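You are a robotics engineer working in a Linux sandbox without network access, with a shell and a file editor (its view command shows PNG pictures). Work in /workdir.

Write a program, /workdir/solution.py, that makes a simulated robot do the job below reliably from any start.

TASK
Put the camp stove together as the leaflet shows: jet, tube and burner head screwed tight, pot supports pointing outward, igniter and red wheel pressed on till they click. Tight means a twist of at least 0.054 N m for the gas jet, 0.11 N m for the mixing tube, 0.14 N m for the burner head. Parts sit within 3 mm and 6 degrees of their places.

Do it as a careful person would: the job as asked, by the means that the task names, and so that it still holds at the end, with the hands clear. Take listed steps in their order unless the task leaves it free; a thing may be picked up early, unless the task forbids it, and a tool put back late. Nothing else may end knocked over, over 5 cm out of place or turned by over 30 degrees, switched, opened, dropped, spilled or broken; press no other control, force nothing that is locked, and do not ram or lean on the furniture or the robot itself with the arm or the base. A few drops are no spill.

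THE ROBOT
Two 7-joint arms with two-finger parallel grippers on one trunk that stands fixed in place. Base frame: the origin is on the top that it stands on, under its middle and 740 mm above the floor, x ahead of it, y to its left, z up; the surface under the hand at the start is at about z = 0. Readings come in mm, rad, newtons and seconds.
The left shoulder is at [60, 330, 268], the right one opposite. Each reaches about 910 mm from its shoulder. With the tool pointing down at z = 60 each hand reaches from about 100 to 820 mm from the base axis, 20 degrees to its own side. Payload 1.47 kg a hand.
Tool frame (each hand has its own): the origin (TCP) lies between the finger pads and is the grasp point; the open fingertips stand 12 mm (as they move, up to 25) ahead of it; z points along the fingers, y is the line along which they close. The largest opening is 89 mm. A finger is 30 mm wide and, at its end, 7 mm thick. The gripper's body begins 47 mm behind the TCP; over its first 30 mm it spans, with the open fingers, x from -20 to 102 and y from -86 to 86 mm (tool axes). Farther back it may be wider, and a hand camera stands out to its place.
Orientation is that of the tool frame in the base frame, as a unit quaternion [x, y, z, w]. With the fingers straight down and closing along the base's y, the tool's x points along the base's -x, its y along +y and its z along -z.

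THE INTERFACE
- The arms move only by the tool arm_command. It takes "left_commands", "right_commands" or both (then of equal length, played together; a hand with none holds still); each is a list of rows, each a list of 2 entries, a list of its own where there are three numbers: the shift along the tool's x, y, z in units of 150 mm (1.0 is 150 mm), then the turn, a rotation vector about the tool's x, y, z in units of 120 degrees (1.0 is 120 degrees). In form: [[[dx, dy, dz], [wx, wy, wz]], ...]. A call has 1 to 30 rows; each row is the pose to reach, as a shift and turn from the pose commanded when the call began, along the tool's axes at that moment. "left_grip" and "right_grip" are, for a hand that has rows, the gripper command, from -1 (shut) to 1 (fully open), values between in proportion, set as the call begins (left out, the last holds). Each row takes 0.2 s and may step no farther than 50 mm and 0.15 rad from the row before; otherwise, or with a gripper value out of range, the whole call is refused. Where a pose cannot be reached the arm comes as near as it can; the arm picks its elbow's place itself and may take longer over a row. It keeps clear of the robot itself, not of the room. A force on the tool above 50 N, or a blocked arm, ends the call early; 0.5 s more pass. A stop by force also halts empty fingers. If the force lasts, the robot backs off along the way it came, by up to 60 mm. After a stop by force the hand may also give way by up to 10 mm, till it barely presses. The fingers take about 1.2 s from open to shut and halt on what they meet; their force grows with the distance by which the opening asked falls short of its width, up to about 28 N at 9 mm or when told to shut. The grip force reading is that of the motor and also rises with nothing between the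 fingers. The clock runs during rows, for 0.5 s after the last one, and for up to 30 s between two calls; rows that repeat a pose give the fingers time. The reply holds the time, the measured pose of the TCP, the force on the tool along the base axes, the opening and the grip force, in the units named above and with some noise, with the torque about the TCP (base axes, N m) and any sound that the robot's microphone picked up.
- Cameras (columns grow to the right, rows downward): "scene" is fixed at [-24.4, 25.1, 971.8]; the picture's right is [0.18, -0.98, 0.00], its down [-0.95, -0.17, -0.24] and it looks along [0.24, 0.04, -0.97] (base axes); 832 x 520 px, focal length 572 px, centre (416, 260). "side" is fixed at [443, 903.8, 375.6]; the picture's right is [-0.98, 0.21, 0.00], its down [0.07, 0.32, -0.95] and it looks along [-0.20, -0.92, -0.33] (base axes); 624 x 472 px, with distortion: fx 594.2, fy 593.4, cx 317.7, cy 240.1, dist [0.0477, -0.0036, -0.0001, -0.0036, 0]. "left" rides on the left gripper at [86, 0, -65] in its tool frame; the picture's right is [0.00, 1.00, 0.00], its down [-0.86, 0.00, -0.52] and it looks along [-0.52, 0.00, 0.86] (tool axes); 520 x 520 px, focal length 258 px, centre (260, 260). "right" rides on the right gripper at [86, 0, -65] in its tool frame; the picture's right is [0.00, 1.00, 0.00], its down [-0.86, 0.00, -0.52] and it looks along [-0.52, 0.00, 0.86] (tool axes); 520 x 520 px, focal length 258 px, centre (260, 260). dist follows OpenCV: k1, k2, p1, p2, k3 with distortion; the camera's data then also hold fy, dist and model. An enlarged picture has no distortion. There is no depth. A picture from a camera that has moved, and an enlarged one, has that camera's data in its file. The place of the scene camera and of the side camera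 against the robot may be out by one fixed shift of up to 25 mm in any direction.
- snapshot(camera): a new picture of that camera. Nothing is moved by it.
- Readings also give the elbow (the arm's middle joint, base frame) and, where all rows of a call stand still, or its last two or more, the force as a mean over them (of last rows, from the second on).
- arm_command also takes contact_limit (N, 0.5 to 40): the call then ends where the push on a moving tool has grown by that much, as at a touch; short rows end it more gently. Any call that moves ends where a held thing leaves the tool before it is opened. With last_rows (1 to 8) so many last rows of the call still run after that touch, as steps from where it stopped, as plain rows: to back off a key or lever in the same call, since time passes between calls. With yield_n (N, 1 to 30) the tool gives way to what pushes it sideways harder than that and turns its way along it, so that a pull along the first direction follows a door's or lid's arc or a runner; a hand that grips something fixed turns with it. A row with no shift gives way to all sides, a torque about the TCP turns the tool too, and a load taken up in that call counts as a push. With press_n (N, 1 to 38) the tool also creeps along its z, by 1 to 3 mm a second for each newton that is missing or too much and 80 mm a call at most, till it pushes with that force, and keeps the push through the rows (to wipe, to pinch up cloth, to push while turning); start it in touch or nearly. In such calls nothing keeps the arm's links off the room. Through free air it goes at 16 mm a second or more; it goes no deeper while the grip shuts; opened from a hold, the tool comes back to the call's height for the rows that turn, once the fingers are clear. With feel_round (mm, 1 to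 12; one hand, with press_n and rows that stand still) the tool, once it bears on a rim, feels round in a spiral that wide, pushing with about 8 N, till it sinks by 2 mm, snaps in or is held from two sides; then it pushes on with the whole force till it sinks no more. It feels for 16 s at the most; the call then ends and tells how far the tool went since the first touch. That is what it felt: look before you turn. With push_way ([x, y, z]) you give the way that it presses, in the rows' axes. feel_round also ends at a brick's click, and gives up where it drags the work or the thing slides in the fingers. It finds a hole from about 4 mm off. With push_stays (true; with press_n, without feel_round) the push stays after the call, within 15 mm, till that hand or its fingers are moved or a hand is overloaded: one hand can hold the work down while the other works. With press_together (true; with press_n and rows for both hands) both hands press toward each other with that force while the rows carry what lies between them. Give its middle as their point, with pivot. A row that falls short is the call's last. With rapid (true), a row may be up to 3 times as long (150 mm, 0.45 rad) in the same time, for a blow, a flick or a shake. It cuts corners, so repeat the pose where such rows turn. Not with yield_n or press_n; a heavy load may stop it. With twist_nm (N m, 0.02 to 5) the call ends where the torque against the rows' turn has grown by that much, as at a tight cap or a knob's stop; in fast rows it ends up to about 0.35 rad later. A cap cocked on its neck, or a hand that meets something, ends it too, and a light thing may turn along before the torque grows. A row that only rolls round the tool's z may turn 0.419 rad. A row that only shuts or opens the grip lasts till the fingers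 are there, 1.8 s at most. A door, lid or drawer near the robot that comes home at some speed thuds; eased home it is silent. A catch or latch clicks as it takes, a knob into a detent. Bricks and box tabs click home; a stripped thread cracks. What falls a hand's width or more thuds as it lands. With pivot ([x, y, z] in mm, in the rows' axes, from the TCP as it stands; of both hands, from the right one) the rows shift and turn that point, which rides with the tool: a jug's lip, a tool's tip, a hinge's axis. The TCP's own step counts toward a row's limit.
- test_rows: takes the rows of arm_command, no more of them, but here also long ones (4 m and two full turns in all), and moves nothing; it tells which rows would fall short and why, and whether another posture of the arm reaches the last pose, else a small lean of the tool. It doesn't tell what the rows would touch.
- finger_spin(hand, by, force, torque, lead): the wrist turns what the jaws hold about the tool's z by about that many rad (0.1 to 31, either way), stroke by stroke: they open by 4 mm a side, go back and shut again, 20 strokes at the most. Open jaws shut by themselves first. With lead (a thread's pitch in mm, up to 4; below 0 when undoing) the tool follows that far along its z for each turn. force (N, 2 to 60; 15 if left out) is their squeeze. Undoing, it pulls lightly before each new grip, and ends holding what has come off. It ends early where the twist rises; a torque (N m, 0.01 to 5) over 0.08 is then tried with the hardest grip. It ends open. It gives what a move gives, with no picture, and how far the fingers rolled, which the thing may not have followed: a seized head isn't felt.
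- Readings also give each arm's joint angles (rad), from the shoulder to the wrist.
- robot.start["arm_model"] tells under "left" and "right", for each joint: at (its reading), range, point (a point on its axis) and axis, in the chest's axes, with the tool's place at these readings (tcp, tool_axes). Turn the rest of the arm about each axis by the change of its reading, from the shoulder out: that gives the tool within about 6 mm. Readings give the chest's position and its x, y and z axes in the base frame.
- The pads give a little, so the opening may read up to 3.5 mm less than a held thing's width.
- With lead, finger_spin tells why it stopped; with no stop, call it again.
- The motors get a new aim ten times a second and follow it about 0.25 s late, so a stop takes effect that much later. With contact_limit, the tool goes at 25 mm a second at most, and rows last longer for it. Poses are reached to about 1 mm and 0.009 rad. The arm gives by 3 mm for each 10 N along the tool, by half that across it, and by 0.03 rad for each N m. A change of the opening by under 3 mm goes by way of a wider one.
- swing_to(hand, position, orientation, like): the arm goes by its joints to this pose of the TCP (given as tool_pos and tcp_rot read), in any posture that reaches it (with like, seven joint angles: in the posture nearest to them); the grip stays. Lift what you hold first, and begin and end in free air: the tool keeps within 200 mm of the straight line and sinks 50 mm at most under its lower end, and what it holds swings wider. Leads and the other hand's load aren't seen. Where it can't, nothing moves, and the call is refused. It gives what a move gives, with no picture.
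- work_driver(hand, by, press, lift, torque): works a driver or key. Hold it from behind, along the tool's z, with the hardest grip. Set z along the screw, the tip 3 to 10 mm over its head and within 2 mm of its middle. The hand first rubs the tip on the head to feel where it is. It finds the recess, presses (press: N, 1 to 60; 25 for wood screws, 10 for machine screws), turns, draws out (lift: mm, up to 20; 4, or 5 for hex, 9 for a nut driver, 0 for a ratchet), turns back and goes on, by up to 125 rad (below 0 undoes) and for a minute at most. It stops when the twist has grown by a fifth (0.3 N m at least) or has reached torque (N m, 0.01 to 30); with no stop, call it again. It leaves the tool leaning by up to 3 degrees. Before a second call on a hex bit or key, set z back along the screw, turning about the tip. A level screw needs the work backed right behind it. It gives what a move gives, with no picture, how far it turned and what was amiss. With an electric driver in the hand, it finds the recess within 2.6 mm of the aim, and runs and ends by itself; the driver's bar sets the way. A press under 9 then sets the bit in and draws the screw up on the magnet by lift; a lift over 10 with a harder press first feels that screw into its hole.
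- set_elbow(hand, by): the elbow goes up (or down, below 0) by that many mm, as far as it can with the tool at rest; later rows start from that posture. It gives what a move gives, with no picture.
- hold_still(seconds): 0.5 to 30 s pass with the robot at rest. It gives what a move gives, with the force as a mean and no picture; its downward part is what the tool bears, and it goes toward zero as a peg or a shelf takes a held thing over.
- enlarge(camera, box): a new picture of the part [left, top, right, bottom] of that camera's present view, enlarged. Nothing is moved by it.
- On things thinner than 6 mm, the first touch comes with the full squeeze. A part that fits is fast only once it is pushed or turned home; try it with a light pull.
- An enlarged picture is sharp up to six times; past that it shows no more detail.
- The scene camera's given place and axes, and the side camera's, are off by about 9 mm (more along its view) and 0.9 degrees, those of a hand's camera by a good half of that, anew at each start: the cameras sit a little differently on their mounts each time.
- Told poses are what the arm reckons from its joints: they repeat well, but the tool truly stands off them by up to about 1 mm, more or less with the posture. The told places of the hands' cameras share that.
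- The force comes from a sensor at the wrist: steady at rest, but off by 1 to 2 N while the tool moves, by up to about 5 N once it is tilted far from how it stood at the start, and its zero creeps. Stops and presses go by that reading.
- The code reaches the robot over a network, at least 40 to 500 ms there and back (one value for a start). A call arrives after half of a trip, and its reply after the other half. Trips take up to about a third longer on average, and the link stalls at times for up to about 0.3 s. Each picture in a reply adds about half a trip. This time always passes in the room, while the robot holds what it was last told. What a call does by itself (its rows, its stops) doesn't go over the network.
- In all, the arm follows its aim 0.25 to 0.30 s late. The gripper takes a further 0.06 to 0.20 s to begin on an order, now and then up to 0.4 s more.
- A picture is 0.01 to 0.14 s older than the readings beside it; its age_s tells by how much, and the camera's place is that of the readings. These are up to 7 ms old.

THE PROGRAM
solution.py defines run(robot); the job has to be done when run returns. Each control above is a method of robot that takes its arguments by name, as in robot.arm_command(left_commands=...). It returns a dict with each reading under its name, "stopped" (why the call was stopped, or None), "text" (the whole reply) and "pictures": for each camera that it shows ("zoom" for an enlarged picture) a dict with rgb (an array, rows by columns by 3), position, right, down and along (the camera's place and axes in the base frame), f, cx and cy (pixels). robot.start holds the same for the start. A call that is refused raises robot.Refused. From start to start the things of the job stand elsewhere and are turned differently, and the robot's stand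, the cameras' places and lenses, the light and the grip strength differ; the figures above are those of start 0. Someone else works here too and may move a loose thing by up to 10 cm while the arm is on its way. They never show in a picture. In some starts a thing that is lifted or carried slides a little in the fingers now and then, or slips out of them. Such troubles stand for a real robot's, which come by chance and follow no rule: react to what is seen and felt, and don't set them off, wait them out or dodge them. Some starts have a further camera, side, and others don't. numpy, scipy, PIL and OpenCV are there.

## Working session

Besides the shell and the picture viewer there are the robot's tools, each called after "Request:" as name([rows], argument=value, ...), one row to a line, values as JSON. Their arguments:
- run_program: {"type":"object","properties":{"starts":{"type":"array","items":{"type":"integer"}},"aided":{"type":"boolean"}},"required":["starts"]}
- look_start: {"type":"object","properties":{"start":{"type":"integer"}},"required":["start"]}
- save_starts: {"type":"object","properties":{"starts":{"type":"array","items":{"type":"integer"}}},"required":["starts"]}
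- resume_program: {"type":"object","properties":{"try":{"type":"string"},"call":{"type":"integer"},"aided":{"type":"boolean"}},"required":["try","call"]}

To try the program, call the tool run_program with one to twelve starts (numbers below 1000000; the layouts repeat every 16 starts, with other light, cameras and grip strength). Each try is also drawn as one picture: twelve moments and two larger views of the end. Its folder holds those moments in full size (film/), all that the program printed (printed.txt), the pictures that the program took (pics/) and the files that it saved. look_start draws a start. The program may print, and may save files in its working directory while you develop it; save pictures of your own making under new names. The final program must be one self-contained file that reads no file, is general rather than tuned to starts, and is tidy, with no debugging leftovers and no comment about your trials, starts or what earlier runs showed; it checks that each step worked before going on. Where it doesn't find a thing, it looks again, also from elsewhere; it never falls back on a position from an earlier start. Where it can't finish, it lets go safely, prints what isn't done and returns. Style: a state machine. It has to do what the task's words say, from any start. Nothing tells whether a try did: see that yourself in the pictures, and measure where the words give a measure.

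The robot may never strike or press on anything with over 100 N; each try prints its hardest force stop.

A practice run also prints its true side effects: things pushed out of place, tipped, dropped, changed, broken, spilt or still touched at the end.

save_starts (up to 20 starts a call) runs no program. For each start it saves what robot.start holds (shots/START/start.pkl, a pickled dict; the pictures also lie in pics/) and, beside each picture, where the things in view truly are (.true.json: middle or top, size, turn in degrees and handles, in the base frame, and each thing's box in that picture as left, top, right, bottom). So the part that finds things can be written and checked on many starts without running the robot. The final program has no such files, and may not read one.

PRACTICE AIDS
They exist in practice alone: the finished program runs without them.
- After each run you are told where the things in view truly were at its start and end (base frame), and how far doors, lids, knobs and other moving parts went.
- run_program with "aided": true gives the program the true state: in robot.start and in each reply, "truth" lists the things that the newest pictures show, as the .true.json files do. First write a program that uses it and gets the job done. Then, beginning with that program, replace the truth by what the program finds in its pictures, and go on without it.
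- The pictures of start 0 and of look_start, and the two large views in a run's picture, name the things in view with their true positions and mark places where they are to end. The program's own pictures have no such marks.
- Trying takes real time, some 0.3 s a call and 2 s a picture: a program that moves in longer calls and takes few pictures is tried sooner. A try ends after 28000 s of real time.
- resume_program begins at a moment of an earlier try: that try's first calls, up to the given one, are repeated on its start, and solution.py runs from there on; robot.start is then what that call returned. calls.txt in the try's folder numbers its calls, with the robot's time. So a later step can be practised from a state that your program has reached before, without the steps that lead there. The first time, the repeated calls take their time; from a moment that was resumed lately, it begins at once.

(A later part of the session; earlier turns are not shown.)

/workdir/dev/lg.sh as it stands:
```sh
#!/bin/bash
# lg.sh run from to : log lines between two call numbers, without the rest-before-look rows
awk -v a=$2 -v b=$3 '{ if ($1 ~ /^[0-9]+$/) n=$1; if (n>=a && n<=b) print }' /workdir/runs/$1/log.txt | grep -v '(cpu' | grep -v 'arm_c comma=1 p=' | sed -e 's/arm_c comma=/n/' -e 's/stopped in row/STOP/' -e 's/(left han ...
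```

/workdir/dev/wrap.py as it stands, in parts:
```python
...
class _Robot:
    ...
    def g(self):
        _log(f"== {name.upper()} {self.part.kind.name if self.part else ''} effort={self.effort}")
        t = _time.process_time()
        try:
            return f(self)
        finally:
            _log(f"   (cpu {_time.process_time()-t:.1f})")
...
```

View /tmp/m1.png

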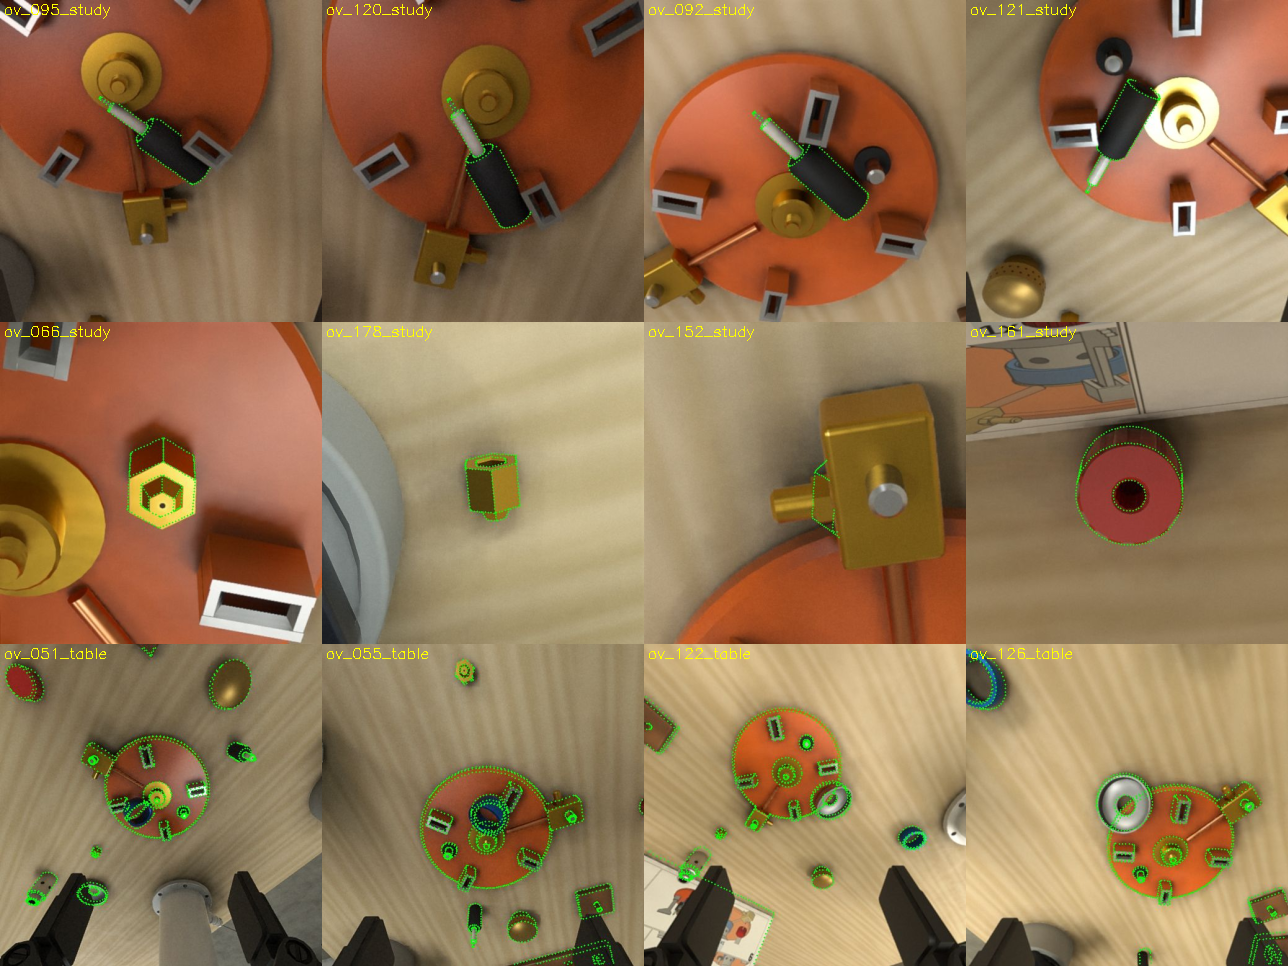

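```bash
cd /workdir && cat > dev/g.sh <<'EOF'
g(){ bash dev/lg.sh $1 $2 $3 260 | grep -E "STUDY q|PRINT|pick |STOP|grip=-1.0|REFUSED|fit .*|== SEARCH|== LOWER|== NUDGE" | grep -v "fit stove\|fit slotted" | cut -c1-${4:-150} | uniq; }
EOF
source dev/g.sh; echo 2009; g 032_start2009 47 160 | head -40; echo 2012; g 032_start2012 48 261 | head -40; echo 2006; g 032_start2006 142 261 230 | awk '!s[substr($0,6,60)]++' | head -30; echo 2010; g 032_start2010 108 261 | head -40
```

```text
2009
PRINT DROPPED
 [67] fit air collar STUDY q=0.38 mid=[244.5 187.5 26.5] tilt=0 ERR=[-0.5 0.5 -3.5]
== SEARCH air collar effort=6
== SEARCH air collar effort=29
 [134] fit air collar STUDY q=0.37 mid=[241.2 187.5 14.6] tilt=0 ERR=[-3.8 0.5 -15.4]
== SEARCH air collar effort=34
 138 swing_to REFUSED it found no way there; nothing moved {'hand': 'right', 'position': [-77.74653820898908, -22.33571766811781, 200.0], 'orientation
PRINT approach: swing_to was refused: it found no way there; nothing moved
 140 swing_to REFUSED it found no way there; nothing moved {'hand': 'left', 'position': [-77.74653820898911, -22.33571766811781, 200.0], 'orientation'
PRINT approach: swing_to was refused: it found no way there; nothing moved
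 142 swing_to REFUSED it found no way there; nothing moved {'hand': 'left', 'position': [-66.82308311100589, 5.604900233466708, 200.0], 'orientation':
PRINT approach: swing_to was refused: it found no way there; nothing moved
 144 swing_to REFUSED it found no way there; nothing moved {'hand': 'left', 'position': [-55.89962801302268, 33.54551813505117, 200.0], 'orientation':
PRINT approach: swing_to was refused: it found no way there; nothing moved
 146 swing_to REFUSED it found no way there; nothing moved {'hand': 'right', 'position': [-65.48760349877108, -49.71670595872945, 200.0], 'orientation
PRINT approach: swing_to was refused: it found no way there; nothing moved
PRINT the air collar isn't where it was
== SEARCH air collar effort=53
PRINT the air collar isn't where it was
== SEARCH air collar effort=57
2012
PRINT DROPPED
 [67] fit wind guard STUDY q=0.95 mid=[130.3 180.7 6.5] tilt=0 ERR=[0.3 -0.3 -0.5]
 pick wind guard left cost=21.1 p=[130.3 180.1 26.7] r=166 roll=-25 lean=17 push=[]
PRINT aim: the arm fell short
 73 swing_to REFUSED it found no way there; nothing moved {'hand': 'right', 'position': [126.23207416879622, 150.94328924355545, 200.0], 'orientation'
PRINT approach: swing_to was refused: it found no way there; nothing moved
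 [87] fit wind guard STUDY q=0.94 mid=[130.4 181.1 6.2] tilt=0 ERR=[0.4 0.1 -0.8]
 pick wind guard left cost=21.1 p=[130.4 180.5 26.4] r=165 roll=-25 lean=17 push=[]
PRINT aim: the arm fell short
 [106] fit wind guard STUDY q=0.95 mid=[130.9 180.2 6.3] tilt=0 ERR=[0.9 -0.8 -0.7]
 pick wind guard left cost=16.8 p=[130.9 179.7 26.5] r=166 roll=-25 lean=17 push=[]
 112 t=145 l n1 grip=-1.0 p=[130.6 179.9 26.2] yaw=-90 tilt=17.0 F=[0.2 -0.3 1.2] Tz=0.010 w=56.8 j7=-14 j3=3 
 [115] fit wind guard q=0.89 p=[130.5 179.9 29.4] yaw=30.0 tilt=0.0 moved=[0.1 -0. -0.4] ERR=[0.5 -1.1 0.1]
PRINT RECOVERED wind guard
PRINT DROPPED
 [138] fit wind guard STUDY q=0.49 mid=[231.9 139.4 4.1] tilt=169 ERR=[1.9 -4.6 -10.9]
== SEARCH wind guard effort=6
 [189] fit wind guard STUDY q=0.43 mid=[231.6 139.2 4.4] tilt=169 ERR=[1.6 -4.8 -10.6]
== SEARCH wind guard effort=11
== SEARCH wind guard effort=34
2006
PRINT DROPPED
== SEARCH valve wheel effort=3
 [161] fit valve wheel STUDY q=0.49 mid=[474.6 -31.9 8.2] tilt=178 ERR=[-0.4 0.1 -0.8]
 pick valve wheel right cost=52.3 p=[470.3 -37.1 29.5] r=504 roll=-165 lean=35 push=[]
 166 t=258 r n1 grip=-1.0 p=[470.1 -36.7 29.2] yaw=-129 tilt=35.2 F=[0.2 0.2 0. ] Tz=-0.010 w=29.7 j7=56 j3=-25 
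 [169] fit valve wheel q=0.61 p=[472.5 -33.2 48.4] yaw=150.0 tilt=179.5 moved=[-1.9 -1.7 1.3] ERR=[-2.6 -2.2 0.6]
 171 swing_to REFUSED it found no way there; nothing moved {'hand': 'right', 'position': [642.8169190798586, -309.79298491145516, 293.56158371891945], 'orientation': [0.5265407845183631, 0.6275068715971333, 0.3686878264946124, -0.
PRINT carry: swing_to was refused: it found no way there; nothing moved
 [214] fit valve wheel q=0.53 p=[425.1 -656.3 59.5] yaw=-32.6 tilt=74.4 moved=[0.1 1.5 -1.8] ERR=[-0.7 -1. 1.9]
== LOWER valve wheel effort=50
 218 t=365 r n4 conta=4 p=[420.5 -667.4 23.4] yaw=59 tilt=69.8 F=[0. -0.1 -0.3] Tz=0.000 w=29.7 j7=-150 j3=-1 STOP 4 touch
PRINT the valve wheel isn't where it was
== SEARCH valve wheel effort=54
 [249] fit valve wheel STUDY q=0.63 mid=[338.8 -306.4 1.7] tilt=0 ERR=[-92.2 334.6 -13.3]
PRINT aim: no grip on the valve wheel is within reach
== SEARCH valve wheel effort=68
2010
PRINT carry: the gas jet has left the fingers
== SEARCH gas jet effort=3
 [133] fit gas jet STUDY q=0.40 mid=[183.2 94. 11.9] tilt=0 ERR=[-408.8 314. 3.9]
== SEARCH gas jet effort=8
 [152] fit gas jet STUDY q=0.54 mid=[186.5 90.3 8.7] tilt=91 ERR=[-405.5 310.3 0.7]
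PRINT aim: no grip on the gas jet is within reach
== SEARCH gas jet effort=22
 [174] fit gas jet STUDY q=0.37 mid=[179.1 95. 3.7] tilt=144 ERR=[-412.9 315. -4.3]
== SEARCH gas jet effort=27
 [193] fit gas jet STUDY q=0.54 mid=[191.7 104.7 17.1] tilt=89 ERR=[-400.3 324.7 9.1]
PRINT aim: no grip on the gas jet is within reach
== SEARCH gas jet effort=41
 [216] fit gas jet STUDY q=0.49 mid=[185.2 92.8 9. ] tilt=0 ERR=[-406.8 312.8 1. ]
== SEARCH gas jet effort=46
 [235] fit gas jet STUDY q=0.45 mid=[200.4 81.8 11.8] tilt=91 ERR=[-391.6 301.8 3.8]
== SEARCH gas jet effort=51
PRINT the gas jet isn't where it was
== SEARCH gas jet effort=55
 [260] fit gas jet STUDY q=0.38 mid=[181.6 94.2 0.7] tilt=137 ERR=[-410.4 314.2 -7.3]
== SEARCH gas jet effort=60
```

```bash
cd /workdir && source dev/g.sh; echo 2005; g 032_start2005 96 261 | head -50; echo 2003; g 032_start2003 125 208 | head -30; echo 2007; g 032_start2007 48 117 | head -20;  g 032_start2007 195 230; echo 2015; g 032_start2015 92 163 | head -20; echo 2001; g 032_start2001 78 110
```

```text
2005
PRINT DROPPED
 [115] fit mixing tube STUDY q=0.37 mid=[330.8 250.4 11.8] tilt=175 ERR=[14.8 2.4 -3.2]
== SEARCH mixing tube effort=6
 [132] fit mixing tube STUDY q=0.25 mid=[243.5 284.3 24.6] tilt=175 ERR=[-72.5 36.3 9.6]
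== SEARCH mixing tube effort=11
 [155] fit mixing tube STUDY q=0.61 mid=[316. 246.7 12.8] tilt=93 ERR=[0. -1.3 -2.2]
 pick mixing tube left cost=17.5 p=[323.3 247.6 28.7] r=276 roll=-156 lean=10 push=[]
 161 t=242 l n1 grip=-1.0 p=[323. 247.4 28.8] yaw=-173 tilt=10.1 F=[-0.1 -0.3 0.3] Tz=0.000 w=28.8 j7=-138 j3=3 
 [164] fit mixing tube q=0.92 p=[343.1 250. 44.4] yaw=-82.4 tilt=90.6 moved=[-1. -0. 0.1] ERR=[-0.2 -0.3 0.1]
 [169] fit mixing tube q=0.92 p=[519.1 525.7 40.4] yaw=-49.5 tilt=11.5 moved=[-0.7 0. -1.1] ERR=[-0. 0. 0.3]
== LOWER mixing tube effort=18
 173 t=262 l n4 conta=4 p=[517.6 535.1 25.6] yaw=-81 tilt=69.9 F=[0.2 0.1 0.6] Tz=-0.080 w=28.4 j7=-148 j3=1 STOP 4 touch
 [189] fit mixing tube STUDY q=0.86 mid=[518.8 526. 28.8] tilt=0 ERR=[-1.2 0. -0.2]
 pick mixing tube left cost=12.5 p=[518.8 526. 45.1] r=499 roll=-113 lean=0 push=[]
 193 t=293 l n1 grip=-1.0 p=[518.9 526.2 45.1] yaw=-90 tilt=0.3 F=[0.2 0.2 0. ] Tz=-0.020 w=28.8 j7=-109 j3=10 
 [196] fit mixing tube q=0.94 p=[518.6 525.9 29.9] yaw=30.0 tilt=0.2 moved=[-0.4 -0.2 -0.5] ERR=[-0.5 -0.2 0.4]
PRINT RECOVERED mixing tube
PRINT DROPPED
 [217] fit mixing tube STUDY q=0.38 mid=[372.2 232.3 5.9] tilt=97 ERR=[1.2 2.3 -9.1]
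== SEARCH mixing tube effort=6
PRINT the mixing tube isn't where it was
== SEARCH mixing tube effort=10
2003
PRINT DROPPED
 [141] fit pot STUDY q=0.56 mid=[218.7 -2.3 26. ] pitch=-16 ny=0.01 ERR=[20.7 -13.3 13. ]
 pick pot support right cost=31.9 p=[211.4 2.4 44.6] r=365 roll=83 lean=16 push=[]
 147 t=272 r n1 grip=-1.0 p=[211.3 1.8 44.3] yaw=148 tilt=15.9 F=[-1.4 -1.4 0.5] Tz=-0.050 w=3.1 j7=-115 j3=0 
 155 t=289 l n1 grip=-1.0 p=[299.9 -5.2 377. ] yaw=-90 tilt=0.5 F=[0.1 -0.2 -0.2] Tz=0.010 w=0.0 j7=-36 j3=3 
 156 t=290 l n1 grip=-1.0 p=[299.9 -5.2 377. ] yaw=-90 tilt=0.5 F=[0.1 -0.2 -0.2] Tz=0.010 w=0.0 j7=-36 j3=3 
PRINT hand_over: the fingers didn't shut on the pot support
 164 t=303 l n1 grip=-1.0 p=[360.4 -5.5 377.4] yaw=-90 tilt=0.2 F=[0. 0. -0.3] Tz=0.000 w=0.0 j7=-42 j3=5 
 165 t=304 l n1 grip=-1.0 p=[360.4 -5.5 377.4] yaw=-90 tilt=0.2 F=[0. -0.1 -0.3] Tz=0.010 w=0.0 j7=-42 j3=5 
PRINT hand_over: the fingers didn't shut on the pot support
== LOWER pot support effort=12
 172 t=323 r n13 conta=4 p=[376.8 -158.4 58.9] yaw=60 tilt=0.1 F=[0.1 -0.5 0.9] Tz=-0.020 w=2.8 j7=-32 j3=1 STOP 4 touch
 [191] fit pot STUDY q=0.36 mid=[167.1 -133. 17.3] pitch=4 ny=-0.07 ERR=[4.1 38. -38.7]
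 pick pot support right cost=18.1 p=[164.9 -163.7 107.1] r=197 roll=17 lean=8 push=[]
 pick pot support right cost=12.2 p=[165.1 -164.7 107.1] r=196 roll=18 lean=8 push=[]
 [202] fit pot support q=0.81 p=[166.3 -160.9 10. ] yaw=-104.6 tilt=1.9 moved=[0. -0. 0.] ERR=[0.6 -0.5 -1. ]
 pick pot support right cost=12.2 p=[165.5 -164.7 107.1] r=196 roll=18 lean=8 push=[]
 207 t=403 r n1 grip=-1.0 p=[165.2 -164.2 106.6] yaw=76 tilt=8.1 F=[0.2 -0.8 0.1] Tz=-0.020 w=3.1 j7=-15 j3=1 
PRINT RECOVERED pot support
2007
PRINT DROPPED
 [64] fit pot STUDY q=0.85 mid=[299.8 -1. 7.6] pitch=2 ny=-0.97 ERR=[-0.2 0. 0.6]
 pick pot support right cost=17.7 p=[271. 11.3 22.3] r=401 roll=116 lean=2 push=[]
 69 t=131 r n3 conta=5 p=[270.9 11.9 25.7] yaw=174 tilt=2.3 F=[-0.1 -0.3 0.7] Tz=-0.010 w=27.5 j7=-111 j3=1 STOP 3 touch
 73 t=136 r n1 grip=-1.0 p=[270.9 11.8 25.9] yaw=174 tilt=2.3 F=[0.2 0.3 0.2] Tz=-0.010 w=14.3 j7=-110 j3=1 
 [76] fit pot support q=0.70 p=[258.6 11.6 30.1] yaw=-95.8 tilt=87.3 moved=[2.8 -0.8 -3.3] ERR=[2.8 0.5 -2.3]
 77 t=143 r n6 p=[270.8 10.8 292. ] yaw=174 tilt=2.6 F=[-0.3 0.5 0. ] Tz=0.000 w=0.0 j7=-115 j3=3 STOP 6 the held thing left the tool; the commanded p
PRINT hand_over: the pot support has left the fingers
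 [94] fit pot STUDY q=0.85 mid=[279.9 25.6 5.1] pitch=6 ny=0.95 ERR=[0.9 -0.4 0.1]
 pick pot support right cost=14.6 p=[336.4 34. 22.9] r=457 roll=-53 lean=6 push=[]
 99 t=188 r n2 conta=5 p=[337.1 34.4 26.4] yaw=-1 tilt=5.7 F=[-0.5 0.1 0.7] Tz=-0.010 w=27.5 j7=50 j3=12 STOP 2 touch
 102 t=192 r n1 grip=-1.0 p=[336.1 33.7 26.7] yaw=-1 tilt=5.7 F=[-0.5 0. -0.2] Tz=0.000 w=0.0 j7=50 j3=12 
PRINT grasp: the fingers didn't shut on the pot support
 pick pot support right cost=8.7 p=[355.1 -133.8 107.4] r=354 roll=53 lean=2 push=[]
 pick pot support right cost=6.8 p=[354.1 -133.9 107.4] r=353 roll=54 lean=2 push=[]
 [113] fit pot support q=0.79 p=[354.5 -125.7 10. ] yaw=-92.2 tilt=1.9 moved=[-0.1 0. 0. ] ERR=[-0.1 0.3 -1. ]
 pick pot support right cost=6.8 p=[353.9 -134. 107.4] r=353 roll=54 lean=2 push=[]
 116 t=215 r n1 grip=-1.0 p=[353.4 -133.9 107.5] yaw=88 tilt=1.9 F=[-0.1 0.2 0.1] Tz=0.000 w=3.3 j7=-56 j3=0 
PRINT RECOVERED pot support
PRINT DROPPED
 [209] fit pot STUDY q=0.51 mid=[71.7 -50.1 10.4] pitch=-8 ny=0.99 ERR=[-0.3 -1.1 8.4]
 pick pot support right cost=32.6 p=[52.9 -94.7 39. ] r=235 roll=144 lean=4 push=[]
 215 t=441 r n1 grip=-1.0 p=[52.6 -94.6 39.1] yaw=-124 tilt=3.8 F=[-0.1 -0.5 -0.1] Tz=0.010 w=0.0 j7=-138 j3=1 
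PRINT grasp: the fingers didn't shut on the pot support
 pick pot support right cost=6.7 p=[306. -130.7 107.4] r=317 roll=-132 lean=2 push=[]
 pick pot support right cost=5.6 p=[306.5 -131.2 107.4] r=317 roll=-132 lean=2 push=[]
 [226] fit pot support q=0.80 p=[305.5 -123.3 10. ] yaw=-92.9 tilt=2.0 moved=[-1. 0. 0.] ERR=[-0.5 -0.3 -1. ]
 pick pot support right cost=5.6 p=[306.3 -131.5 107.4] r=316 roll=-132 lean=2 push=[]
 229 t=466 r n1 grip=-1.0 p=[306.2 -131.9 107.3] yaw=-93 tilt=1.7 F=[0.4 0.2 0.3] Tz=0.000 w=2.9 j7=127 j3=4 
PRINT RECOVERED pot support
2015
PRINT DROPPED
 [108] fit pot STUDY q=0.82 mid=[226.9 -46.6 1.6] pitch=-0 ny=1.00 ERR=[0.9 0.4 -0.4]
 pick pot support left cost=66.5 p=[177.3 -50.5 18.8] r=398 roll=-103 lean=0 push=[]
 114 t=188 l n1 grip=-1.0 p=[177.7 -51.4 22.4] yaw=-176 tilt=0.0 F=[-1.2 2. 10.1] Tz=0.020 w=52.9 j7=-102 j3=3 
 [118] fit pot support q=0.93 p=[272.2 -33.2 31.5] yaw=-84.6 tilt=90.1 moved=[0.5 1.3 -0.6] ERR=[1. 1.1 -0.6]
 [123] fit pot support q=0.97 p=[308.5 404.3 39.8] yaw=30.7 tilt=90.0 moved=[-0.4 0.5 -0.2] ERR=[-1.3 1.1 -0.2]
== LOWER pot support effort=6
 125 t=206 l n13 conta=4 p=[366. 326.5 22.8] yaw=-60 tilt=0.3 F=[0. -0.2 0.6] Tz=0.000 w=52.9 j7=-59 j3=-1 STOP 13 touch
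 [141] fit pot STUDY q=0.86 mid=[341.1 369.9 2. ] pitch=0 ny=1.00 ERR=[-0.9 0.9 -0. ]
 pick pot support left cost=5.4 p=[318. 390.5 21.7] r=265 roll=107 lean=0 push=[]
 146 t=247 l n2 conta=5 p=[318. 390.5 25.2] yaw=120 tilt=0.2 F=[0. -0.3 1. ] Tz=0.000 w=28.5 j7=106 j3=3 STOP 2 touch
 148 t=250 l n1 grip=-1.0 p=[318.1 390.4 25.7] yaw=120 tilt=0.2 F=[0.3 -0.2 0.8] Tz=0.000 w=14.1 j7=106 j3=3 
 [151] fit pot support q=0.80 p=[311.4 403. 29.4] yaw=30.5 tilt=89.1 moved=[1.2 -1.3 -1.6] ERR=[0.6 -0.2 -0.9]
 [155] fit pot support q=0.90 p=[359.3 -1.2 281.6] yaw=-0.3 tilt=0.7 moved=[-0. -1.2 1.5] ERR=[1.1 -1.8 1.8]
 159 t=268 r n1 grip=-1.0 p=[365. 0.2 379.1] yaw=-0 tilt=0.6 F=[0.1 2.5 -0.1] Tz=0.000 w=3.3 j7=47 j3=7 
 160 t=269 r n1 grip=-1.0 p=[365. 0.2 379.2] yaw=-0 tilt=0.6 F=[0.1 2.6 0.1] Tz=0.000 w=3.3 j7=47 j3=7 
PRINT RECOVERED pot support
2001
PRINT DROPPED
 [87] fit burner head q=0.14 p=[202. 54.5 68.7] yaw=-31.4 tilt=0.1 moved=[0.9 0.5 7.6] ERR=[-329. -124.5 804.2]
 [93] fit burner head q=0.09 p=[200.6 53.3 69.1] yaw=-31.5 tilt=0.1 moved=[-0.6 -0.8 8. ] ERR=[-331.4 -86.6 804.6]
 [98] fit burner head q=0.14 p=[200.3 54.9 65.4] yaw=-31.4 tilt=0.0 moved=[-1.1 0.8 4.3] ERR=[-331.7 -85.1 800.9]
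 [103] fit burner head q=0.12 p=[201.6 53.3 69. ] yaw=-31.6 tilt=0.1 moved=[0.4 -1. 7.9] ERR=[-330.4 -86.7 804.5]
PRINT the burner head doesn't show in its place
== SEARCH burner head effort=4
```

```bash
cd /workdir; wc -l src/*.py; cat src/b_things.py
```

```text
   221 src/a_geo.py
   129 src/b_things.py
   197 src/c_vision.py
   213 src/d_find.py
   244 src/e_arm.py
   224 src/f_table.py
   420 src/g_plan.py
   709 src/h_job.py
  2357 total
# ---------------------------------------------------------------- what the things look like and where they go

@dataclass(eq=False)
class Kind:
    name: str
    solids: list
    colour: tuple = ()      # log red/green, log green/blue and log green, each less the table's
    slack: tuple = ()       # how far the colour may stray
    patch: tuple = ()       # inner radius, outer radius and height of the ring that shows the colour
    border: float = 0.0     # the radius from which the bare table shows
    length: float = 0.0     # half the length over which an oblong thing's patch is drawn out along its y
    period: float = 0.0     # the turn after which it looks the same; 0 for a round thing
    width: float = 0.0      # where it is gripped: the width, and the fingertips' height over its bottom
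    hold: float = 0.0
    hold_x: float = 0.0
    seats: tuple = ()       # where it ends, in the stove's frame
    entry: float = 0.0      # the height in that frame at which its bottom meets its counterpart
    twist: float = 0.0      # the twist to which it is screwed
    clicks: bool = False
    tilts: tuple = ()       # the tilts, in degrees, at which it can come to rest after a fall
    spins: tuple = (30,) * 4    # and its turn about its own axis at each of them

    @cached_property
    def cloud(self):
        extent = np.ptp(surface_of(self.solids, 50), axis=0).max()
        return surface_of(self.solids, np.clip(extent / 30, 3, 14))

    @cached_property
    def height(self):
        return self.cloud[:, 2].max()

    @cached_property
    def middle(self):
        return (self.cloud.min(0) + self.cloud.max(0)) / 2

    @cached_property
    def size(self):
        return np.ptp(self.cloud, axis=0).max()

    def resting(self, pose):
        """The pose raised or lowered till the thing touches the table."""
        return pose.moved(-UP * pose(self.cloud)[:, 2].min())

    def stances(self, spot, tilt, spin):
        """Its poses on the table, with its middle over a spot, at this tilt and in all directions."""
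        gap = min(12 * DEG, 8 / self.size)
        poses = [Pose.turn(z=yaw) @ Pose.turn(y=tilt * DEG) @ Pose.turn(z=spin * DEG)
                 for yaw in np.arange(0, math.tau if tilt % 180 else max(self.period, gap) - 1e-6, gap)]
        return [self.resting(pose.moved(spot - pose(self.middle))) for pose in poses]

    def turns(self, gap):
        """Its differently looking turns about the upright."""
        return [Pose.turn(z=a) for a in np.arange(0, max(self.period, gap) - 1e-6, gap)]


SUPPORT_RIM = [(-7, 0), (7, 0), (7, 66), (36, 82), (36, 91.3), (-17, 91.3), (-17, 82), (-7, 72.5)]


def support_solids():
    teeth = [(36 - 2.65 * k, 92 - 1.4 * (k % 2)) for k in range(21)]
    rim = SUPPORT_RIM[:4] + teeth + SUPPORT_RIM[6:]
    lines = [((a[0], y, a[1]), (b[0], y, b[1])) for y in (-1.5, 1.5) for a, b in ring_of(rim)]
    lines += [((x, -1.5, z), (x, 1.5, z)) for x, z in rim]
    return [plate([(-7, 0), (7, 0), (7, 80), (-7, 80)], 3, lines),
            plate([(7, 66), (36, 82), (36, 90.6), (-17, 90.6), (-17, 82), (-7, 72.5)], 3, [])]


SOCKETS = tuple(Pose.turn(z=(45 + 90 * k) * DEG) @ Pose((55, 0, 12)) for k in range(4))
SLOTS = tuple(Pose((-9.5, 48 * (k - 1.5), 10)) for k in range(4))
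STEM_WIDTH, HEAD_WIDTH = 14, 53
LEAN_IN_SLOT = Pose.turn(y=1.9 * DEG)
SIDE_LEANS = [Pose.turn(x=a * DEG) for a in (0, -1.5, 1.5, -3, 3, -4.5, 4.5)]

BASE = Kind("stove base", [
    Lathe([(0, 2.5), (74.87, 2.5), (74.87, 8.8), (71.95, 12), (0, 12)]),
    Lathe([(20, 12), (20, 14), (10.95, 14), (10.95, 25), (9.95, 26), (3.5, 26), (3.5, 33.3), (2.95, 34), (0, 34)],
          smooth=(0, 5, 6)),
    Lathe([(8.95, 12), (8.95, 15), (4, 15), (4, 28), (3, 29), (0, 29)], at=(-46, 0)),
    Lathe([(4, 21), (4, 32), (3, 33), (0, 33)], at=(92, 0)),
    box(70.4, 105.4, -11.7, 11.7, 2.6, 21),
    *(box(-11.5, 11.5, -6.1, 6.1, 0, 20, socket) for socket in SOCKETS),
    *(box(-1, 1, -1, 1, 0, 1, socket, ring_of(rectangle(-9, 9, -3.5, 3.5, 20))) for socket in SOCKETS)],
    (0.48, 0.22, -0.4), (0.32, 0.55, 0.8), (30, 68, 12), 86, period=math.tau)
REST = Kind("slotted rest", [box(-36.8, 36.8, -94.3, 94.3, 0, 9.8),
                             *(box(-12, 12, -6.8, 6.8, 0, 17.7, slot) for slot in SLOTS)],
            (0.18, 0.05, -0.8), (0.15, 0.2, 0.5), (0, 32, 10), 46, length=58, period=math.tau)
PEG_BLOCK = Kind("peg block", [box(-22.5, 22.5, -22.5, 22.5, 0, 9), Lathe([(3, 9), (3, 21), (0, 21)])],
                 (0.18, 0.05, -0.65), (0.15, 0.2, 0.5), (6, 20, 9), 32, period=90 * DEG)
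BOARD = [(-210, -96.5, 0), (210, -96.5, 0), (210, 55, 265), (-210, 55, 265)]
LEAFLET = Kind("leaflet", [Block(*([(x, -96.5, 0), (x, 96.5, 0), (x, 55, 265)] for x in (-210, 210)),
                                 lines=ring_of(BOARD))],
               (-0.11, -0.22, 0.2), (0.08, 0.12, 0.45), period=math.tau)

JET = Kind("gas jet", [Block(hexagon(8, 0), hexagon(8, 12)), Block(hexagon(5, 12), hexagon(3, 16)),
                       Block(hexagon(4, 0), hexagon(4, 1), lines=ring_of(hexagon(4.7, 0)))],
           (0.13, 0.65, -0.4), (0.15, 0.5, 0.9), (0, 6.5, 10), 12, period=60 * DEG,
           width=13.9, hold=3, seats=(Pose((0, 0, 26)),), entry=34, twist=0.10,
           tilts=(0, 90, 137, 141), spins=(30, 30, 30, 60))
TUBE = Kind("mixing tube", [Lathe([(0, 0), (14.5, 0), (14.5, 44), (13.5, 45), (10, 45), (10, 56), (9, 57), (6.85, 57),
                                   (6.85, 1)], smooth=(8,))],
            (-0.09, -0.17, -0.3), (0.1, 0.15, 1.0), (0, 13, 50), 20,
            width=29, hold=20, seats=(Pose((0, 0, 14)),), entry=42, twist=0.19, tilts=(0, 90, 180))
COLLAR = Kind("air collar", [Lathe([(15.25, 0), (19.5, 0), (19.5, 16), (18.9, 16.6), (16.2, 16.6), (15.25, 15.6),
                                    (15.25, 0)], smooth=(2, 6))],
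              (-0.58, -0.69, -0.7), (0.45, 0.3, 1.0), (15, 19, 14), 25,
              width=39, hold=5, seats=(Pose((0, 0, 14)),), entry=71, tilts=(0, 90))
GUARD = Kind("wind guard", [Lathe([(10.5, 0), (14, 0), (27.9, 4.4), (28.9, 13.4), (27.3, 13.4), (26, 5.6), (10.5, 2.4),
                                   (10.5, 0)], smooth=(1, 7))],
             (-0.13, -0.23, -0.2), (0.1, 0.15, 1.0), (13, 27, 7), 33,
             width=57.5, hold=2.5, seats=(Pose((0, 0, 59)),), entry=71, tilts=(0, 180))
HEAD = Kind("burner head", [Lathe([(0, 11), (10.3, 11), (10.3, 0), (13.9, 0), (13.9, 14), (20, 14), (20, 26),
                                   (15, 28.6), (8, 30.4), (0, 31)], smooth=(1, 7, 8))],
            (0.12, 0.4, -0.4), (0.12, 0.25, 0.8), (0, 18, 25), 27,
            width=40, hold=14.5, seats=(Pose((0, 0, 61)),), entry=71, twist=0.24, tilts=(0, 67, 90, 180))
IGNITER = Kind("igniter", [Lathe([(0, 0), (9, 0), (9, 36), (7, 39), (3, 39), (3, 60), (0.7, 60), (0.7, 67), (0, 67)],
                                 smooth=(2, 6))],
               (-0.09, -0.18, -1.5), (0.2, 0.25, 0.8), (0, 8, 20), 16,
               width=18, hold=19, seats=(Pose((-46, 0, 15)),), entry=29, clicks=True, tilts=(0, 90))
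SUPPORT = Kind("pot support", support_solids(), (-0.12, -0.26, 0.0), (0.1, 0.16, 1.2), period=math.tau,
               width=3, hold=73, hold_x=5, seats=SOCKETS, entry=32, tilts=(90, 90, 70.5, 83), spins=(90, -90, 0, 180))
WHEEL = Kind("valve wheel", [Lathe([(0, 11), (4.5, 11), (4.5, 0), (14.85, 0), (14.85, 15.1), (13.05, 17.5), (0, 17.5)],
                                   smooth=(1,))],
             (1.0, -0.09, -0.9), (0.5, 0.2, 0.8), (0, 13, 15), 20,
             width=29.7, hold=3, seats=(Pose((92, 0, 22.3)),), entry=33, clicks=True, tilts=(0, 90, 180))

FLAT_KINDS = (BASE, REST, PEG_BLOCK)     # a dropped part may lie on their first solid
ORDER = (JET, TUBE, COLLAR, GUARD, HEAD, IGNITER, SUPPORT, SUPPORT, SUPPORT, SUPPORT, WHEEL)
```

```bash
cd /workdir; cat src/f_table.py
```

```text
# ---------------------------------------------------------------- where everything is

def column(centre, radius, bottom, top):
    return Lathe([(radius, bottom), (radius, top), (0, top)], at=centre).surface(18)


CAMERA_POST = [column((0, 0), 50, 0, 80), box(-60, 67, -24, 24, 78, 107).surface(12)]


@dataclass(eq=False)
class Thing:
    kind: Kind
    place: Pose = None      # relative to what it is on; None while it has not been found
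    on: object = None       # the base, the rest or an arm; None on the table
    done: bool = False
    disturbed: bool = False     # it has dropped or been pushed, so it may not stand upright
    measured: bool = False      # of the base: it has been seen from close by and from all sides
    last_yaw: float = None      # how it was turned when it went missing
    doubts: int = 0             # how often it has failed to show from close by
    setbacks: int = 0           # how often it has failed to get to its place with the present grip
    elusive: bool = False       # a whole search has missed it, so a faint sighting is worth a closer look

    @property
    def pose(self):
        return self.on.pose @ self.place if self.on else self.place

    @property
    def known(self):
        return self.place is not None and (not isinstance(self.on, Thing) or self.on.known)

    @property
    def middle(self):
        return self.pose(self.kind.middle)

    @property
    def cloud(self):
        return self.pose(self.kind.cloud)

    @property
    def shape(self):
        return self.kind.solids, self.pose

    @property
    def fallen(self):
        return self.pose.axis[2] < math.cos(STEEP)

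    @property
    def held_steeply(self):
        """Whether the hand that holds it has to lean far over to hold it upright."""
        return lean_of(self.place.inverse()) > STEEP

    def put(self, place, on=None):
        self.place, self.on = place, on

    def lose(self):
        self.last_yaw = self.pose.yaw if self.known else self.last_yaw
        self.put(None)
        self.disturbed, self.doubts = bool(self.kind.tilts), 0


class Table:
    def __init__(self, arms):
        self.arms = arms
        self.base, self.rest, self.leaflet = Thing(BASE), Thing(REST), Thing(LEAFLET)
        supports = [Thing(SUPPORT, slot @ LEAN_IN_SLOT, self.rest) for slot in SLOTS]
        plainest_first = [Thing(kind) for kind in (PEG_BLOCK, HEAD, GUARD, WHEEL, COLLAR, TUBE, IGNITER, JET)]
        self.things = [self.leaflet, self.base, self.rest, *plainest_first, *supports]
        self.fixtures = CAMERA_POST + [
            np.vstack([column(arm.shoulder, 64, 0, 12), column(arm.shoulder, 45, 0, 300)]) for arm in arms
        ] + [column(arm.shoulder - (75, 0, 0), 25, 0, 50) for arm in arms]
        self.false_leads = []

    def on(self, holder):
        return [thing for thing in self.things if thing.on is holder and thing.known]

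    def vacant(self, holder, seats, but=None):
        taken = [thing.place.p for thing in self.on(holder) if thing is not but]
        return [seat for seat in seats if holder.known and all(span(spot - seat.p) > 10 for spot in taken)]

    def other(self, arm):
        return self.arms[arm is self.arms[0]]

    def missing(self):
        return [thing for thing in self.things if thing.place is None]

    def obstacles(self, arm, near, but=None, radius=260):
        """Points of everything near a place that the arm's hand has to keep off."""
        clouds = [thing.cloud for thing in self.things if thing.known and thing is not but and thing.on is not arm]
        cloud = np.vstack([*clouds, *self.fixtures, self.backdrop(), column(self.other(arm).parking.p, 75, 440, 700)])
        return cloud[np.linalg.norm((cloud - near)[:, :2], axis=1) < radius]

    def backdrop(self):
        """Points of the leaflet, and of the wall that may stand right behind it."""
        wall = [(x, 105, z) for x in ticks(-900, 900, 50) for z in ticks(100, 700, 50)]
        return self.leaflet.pose(np.vstack([LEAFLET.cloud, wall])) if self.leaflet.known else np.zeros((0, 3))

    def neighbours(self, thing):
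        return [other for other in self.things if other is not thing and other.known
                and other is not self.leaflet and span(other.pose.p - thing.pose.p) < 140]

    def blockers(self, arm, thing):
        """What may hide a thing from the arm's camera."""
        return [arm.fingers()] + [other.shape for other in self.neighbours(thing)]

    def explain_robot(self, view):
        for cloud in self.fixtures:
            view.explain(cloud)
        for arm in self.arms:
            clouds = arm.hand_clouds() + [thing.cloud for thing in self.on(arm)]
            if np.linalg.norm(view.camera.p - arm.pose(CAMERA_MOUNT.p)) < 50:
                for cloud in clouds:
                    view.explain(cloud)
            else:
                view.explain(np.vstack([*clouds, arm.pose(rectangle(60, 110, -20, 20, -47))]), margin=45)
                joints = arm.shoulder + 268 * UP, arm.reading("elbow"), arm.pose((0, 0, -300))
                for a, b in zip(joints, joints[1:]):
                    view.explain(ticks(a, b, 40), margin=60)

    def update(self, view, area, only_missing=False):
        """Finds the things that stand in the area anew, and gives those that were seen."""
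        self.explain_robot(view)
        seen = []
        for thing in self.things:
            if thing is self.leaflet:
                self.update_leaflet(view, area, only_missing)
            elif thing.on is None:
                wanted = not thing.known or not only_missing and span(thing.pose.p - area[0]) < area[1]
                if wanted and self.update_thing(thing, view, area):
                    seen.append(thing)
            if thing.known and thing.on is None:
                self.explain_thing(thing, view)
        return seen

    def explain_thing(self, thing, view):
        flat = thing.kind in FLAT_KINDS
        view.explain(thing.cloud, flat=flat)
        for solid in thing.kind.solids[1:] if flat else []:
            view.explain(thing.pose(solid.surface(10)))
        for other in self.on(thing):
            self.explain_thing(other, view)

    def update_thing(self, thing, view, area):
        def expected(sighting):
            return thing.known and span(sighting.pose.p - thing.pose.p) < (25 if thing.measured or thing is not self.base else 45)

        def merit(sighting):
            return sighting.score + 0.15 * expected(sighting) + 0.1 * (thing is self.base)

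        if thing.kind is SUPPORT and not thing.known and self.back_in_slot(thing, view):
            return True
        for spot in self.false_leads if thing.disturbed and not thing.known else []:
            view.explain(column(spot[:2], 30, 0, 10))
        found = sightings(view, thing.kind, area) if thing.kind.patch else []
        found += sightings_of_fallen(view, thing.kind, area) if thing.disturbed else []
        best = max((sighting for sighting in found if self.may_hold(sighting.pose(thing.kind.middle))), key=merit, default=None)
        if best is None or merit(best) < (0.24 if thing.elusive and not thing.known else 0.38):
            return False
        if thing is self.base and thing.measured and expected(best):
            return True
        if thing is self.rest or thing.measured:
            best.pose = self.way_round(thing, best.pose, view)
        thing.place = self.settled(thing, best.pose, view) if thing.disturbed else best.pose
        return True

    def back_in_slot(self, support, view):
        """Whether a support that has slipped from the fingers stands in the rest again."""
        for slot in self.vacant(self.rest, SLOTS):
            poses = [self.rest.pose @ slot @ LEAN_IN_SLOT @ lean for lean in SIDE_LEANS]
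            in_view = view.contains(view.project(poses[0](SUPPORT.cloud))).all()
            untried = all(span(poses[0].p - spot) > 20 for spot in self.false_leads)
            if in_view and untried and locate(SUPPORT.solids, poses, view, 6, (1, 2, 0, 0.03, 0.02, 0.05), steps=8)[1] > 0.7:
                support.put(slot @ LEAN_IN_SLOT, self.rest)
                return True
        return False

    def settled(self, part, pose, view):
        """The pose moved along the line of sight till the part rests on what is under it, unless it is well clear of that."""
        plates = [thing for thing in self.things if thing.kind in FLAT_KINDS and thing.known]

        def clearance(candidate):
            points = candidate(part.kind.cloud)
            ground = np.zeros(len(points))
            for thing in plates:
                solid = thing.kind.solids[0]
                over = solid.hides(thing.pose.inverse()(points) * (1.1, 1.05, 0) - UP, UP * 1e5)
                ground[over] = solid.surface(50)[:, 2].max()
            return (points[:, 2] - ground).min()

        if clearance(pose) > 4:
            return pose
        raised = (view.along_sight(pose, part.kind.middle, rise) for rise in np.arange(-4, 30, 0.25))
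        return next((candidate for candidate in raised if clearance(candidate) > -0.13), pose)

    def may_hold(self, point):
        """Whether a place is off the robot's feet, within an arm's reach and before the wall."""
        return (70 < min(span(point - arm.shoulder) for arm in self.arms) < 780 and span(point) > 70
                and (not self.leaflet.known or self.leaflet.pose.inverse()(point)[1] < 105))

    def way_round(self, holder, pose, view):
        """Of the turns in which the base or the rest looks much the same, the one that fits best."""
        yaw = holder.pose.yaw if holder.known else holder.last_yaw

        def merit(candidate):
            parts = [(thing.kind.solids, candidate @ thing.place) for thing in self.things if thing.on is holder]
            qualities = [refine(holder.kind.solids, candidate, [view], (1, 1, 0, 0, 0, 0.01))[1]]
            qualities += [refine(*part, [view], (2, 2, 0, 0, 0, 0), reaches=(3, 3))[1] / len(parts) for part in parts]
            return sum(qualities) + (0 if yaw is None else 0.1 * math.cos(candidate.yaw - yaw))

        return max((pose @ Pose.turn(z=a * DEG) for a in range(0, 360, 90 if holder is self.base else 180)), key=merit)

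    def update_leaflet(self, view, area, only_missing):
        if not self.leaflet.known:
            sighting = sight_leaflet(view)
            self.leaflet.place = sighting.pose if sighting.score > 0.6 else None
        elif not only_missing and np.linalg.norm(self.leaflet.cloud - area[0], axis=1).min() < area[1]:
            pose, quality = locate(LEAFLET.solids, [self.leaflet.pose], view, 14, (3, 10, 0, 0, 0, 0.01), steps=8)
            if quality > 0.6:
                self.leaflet.place = pose

    def shift(self, by):
        for thing in self.on(None):
            thing.place = thing.place.moved(by)
```

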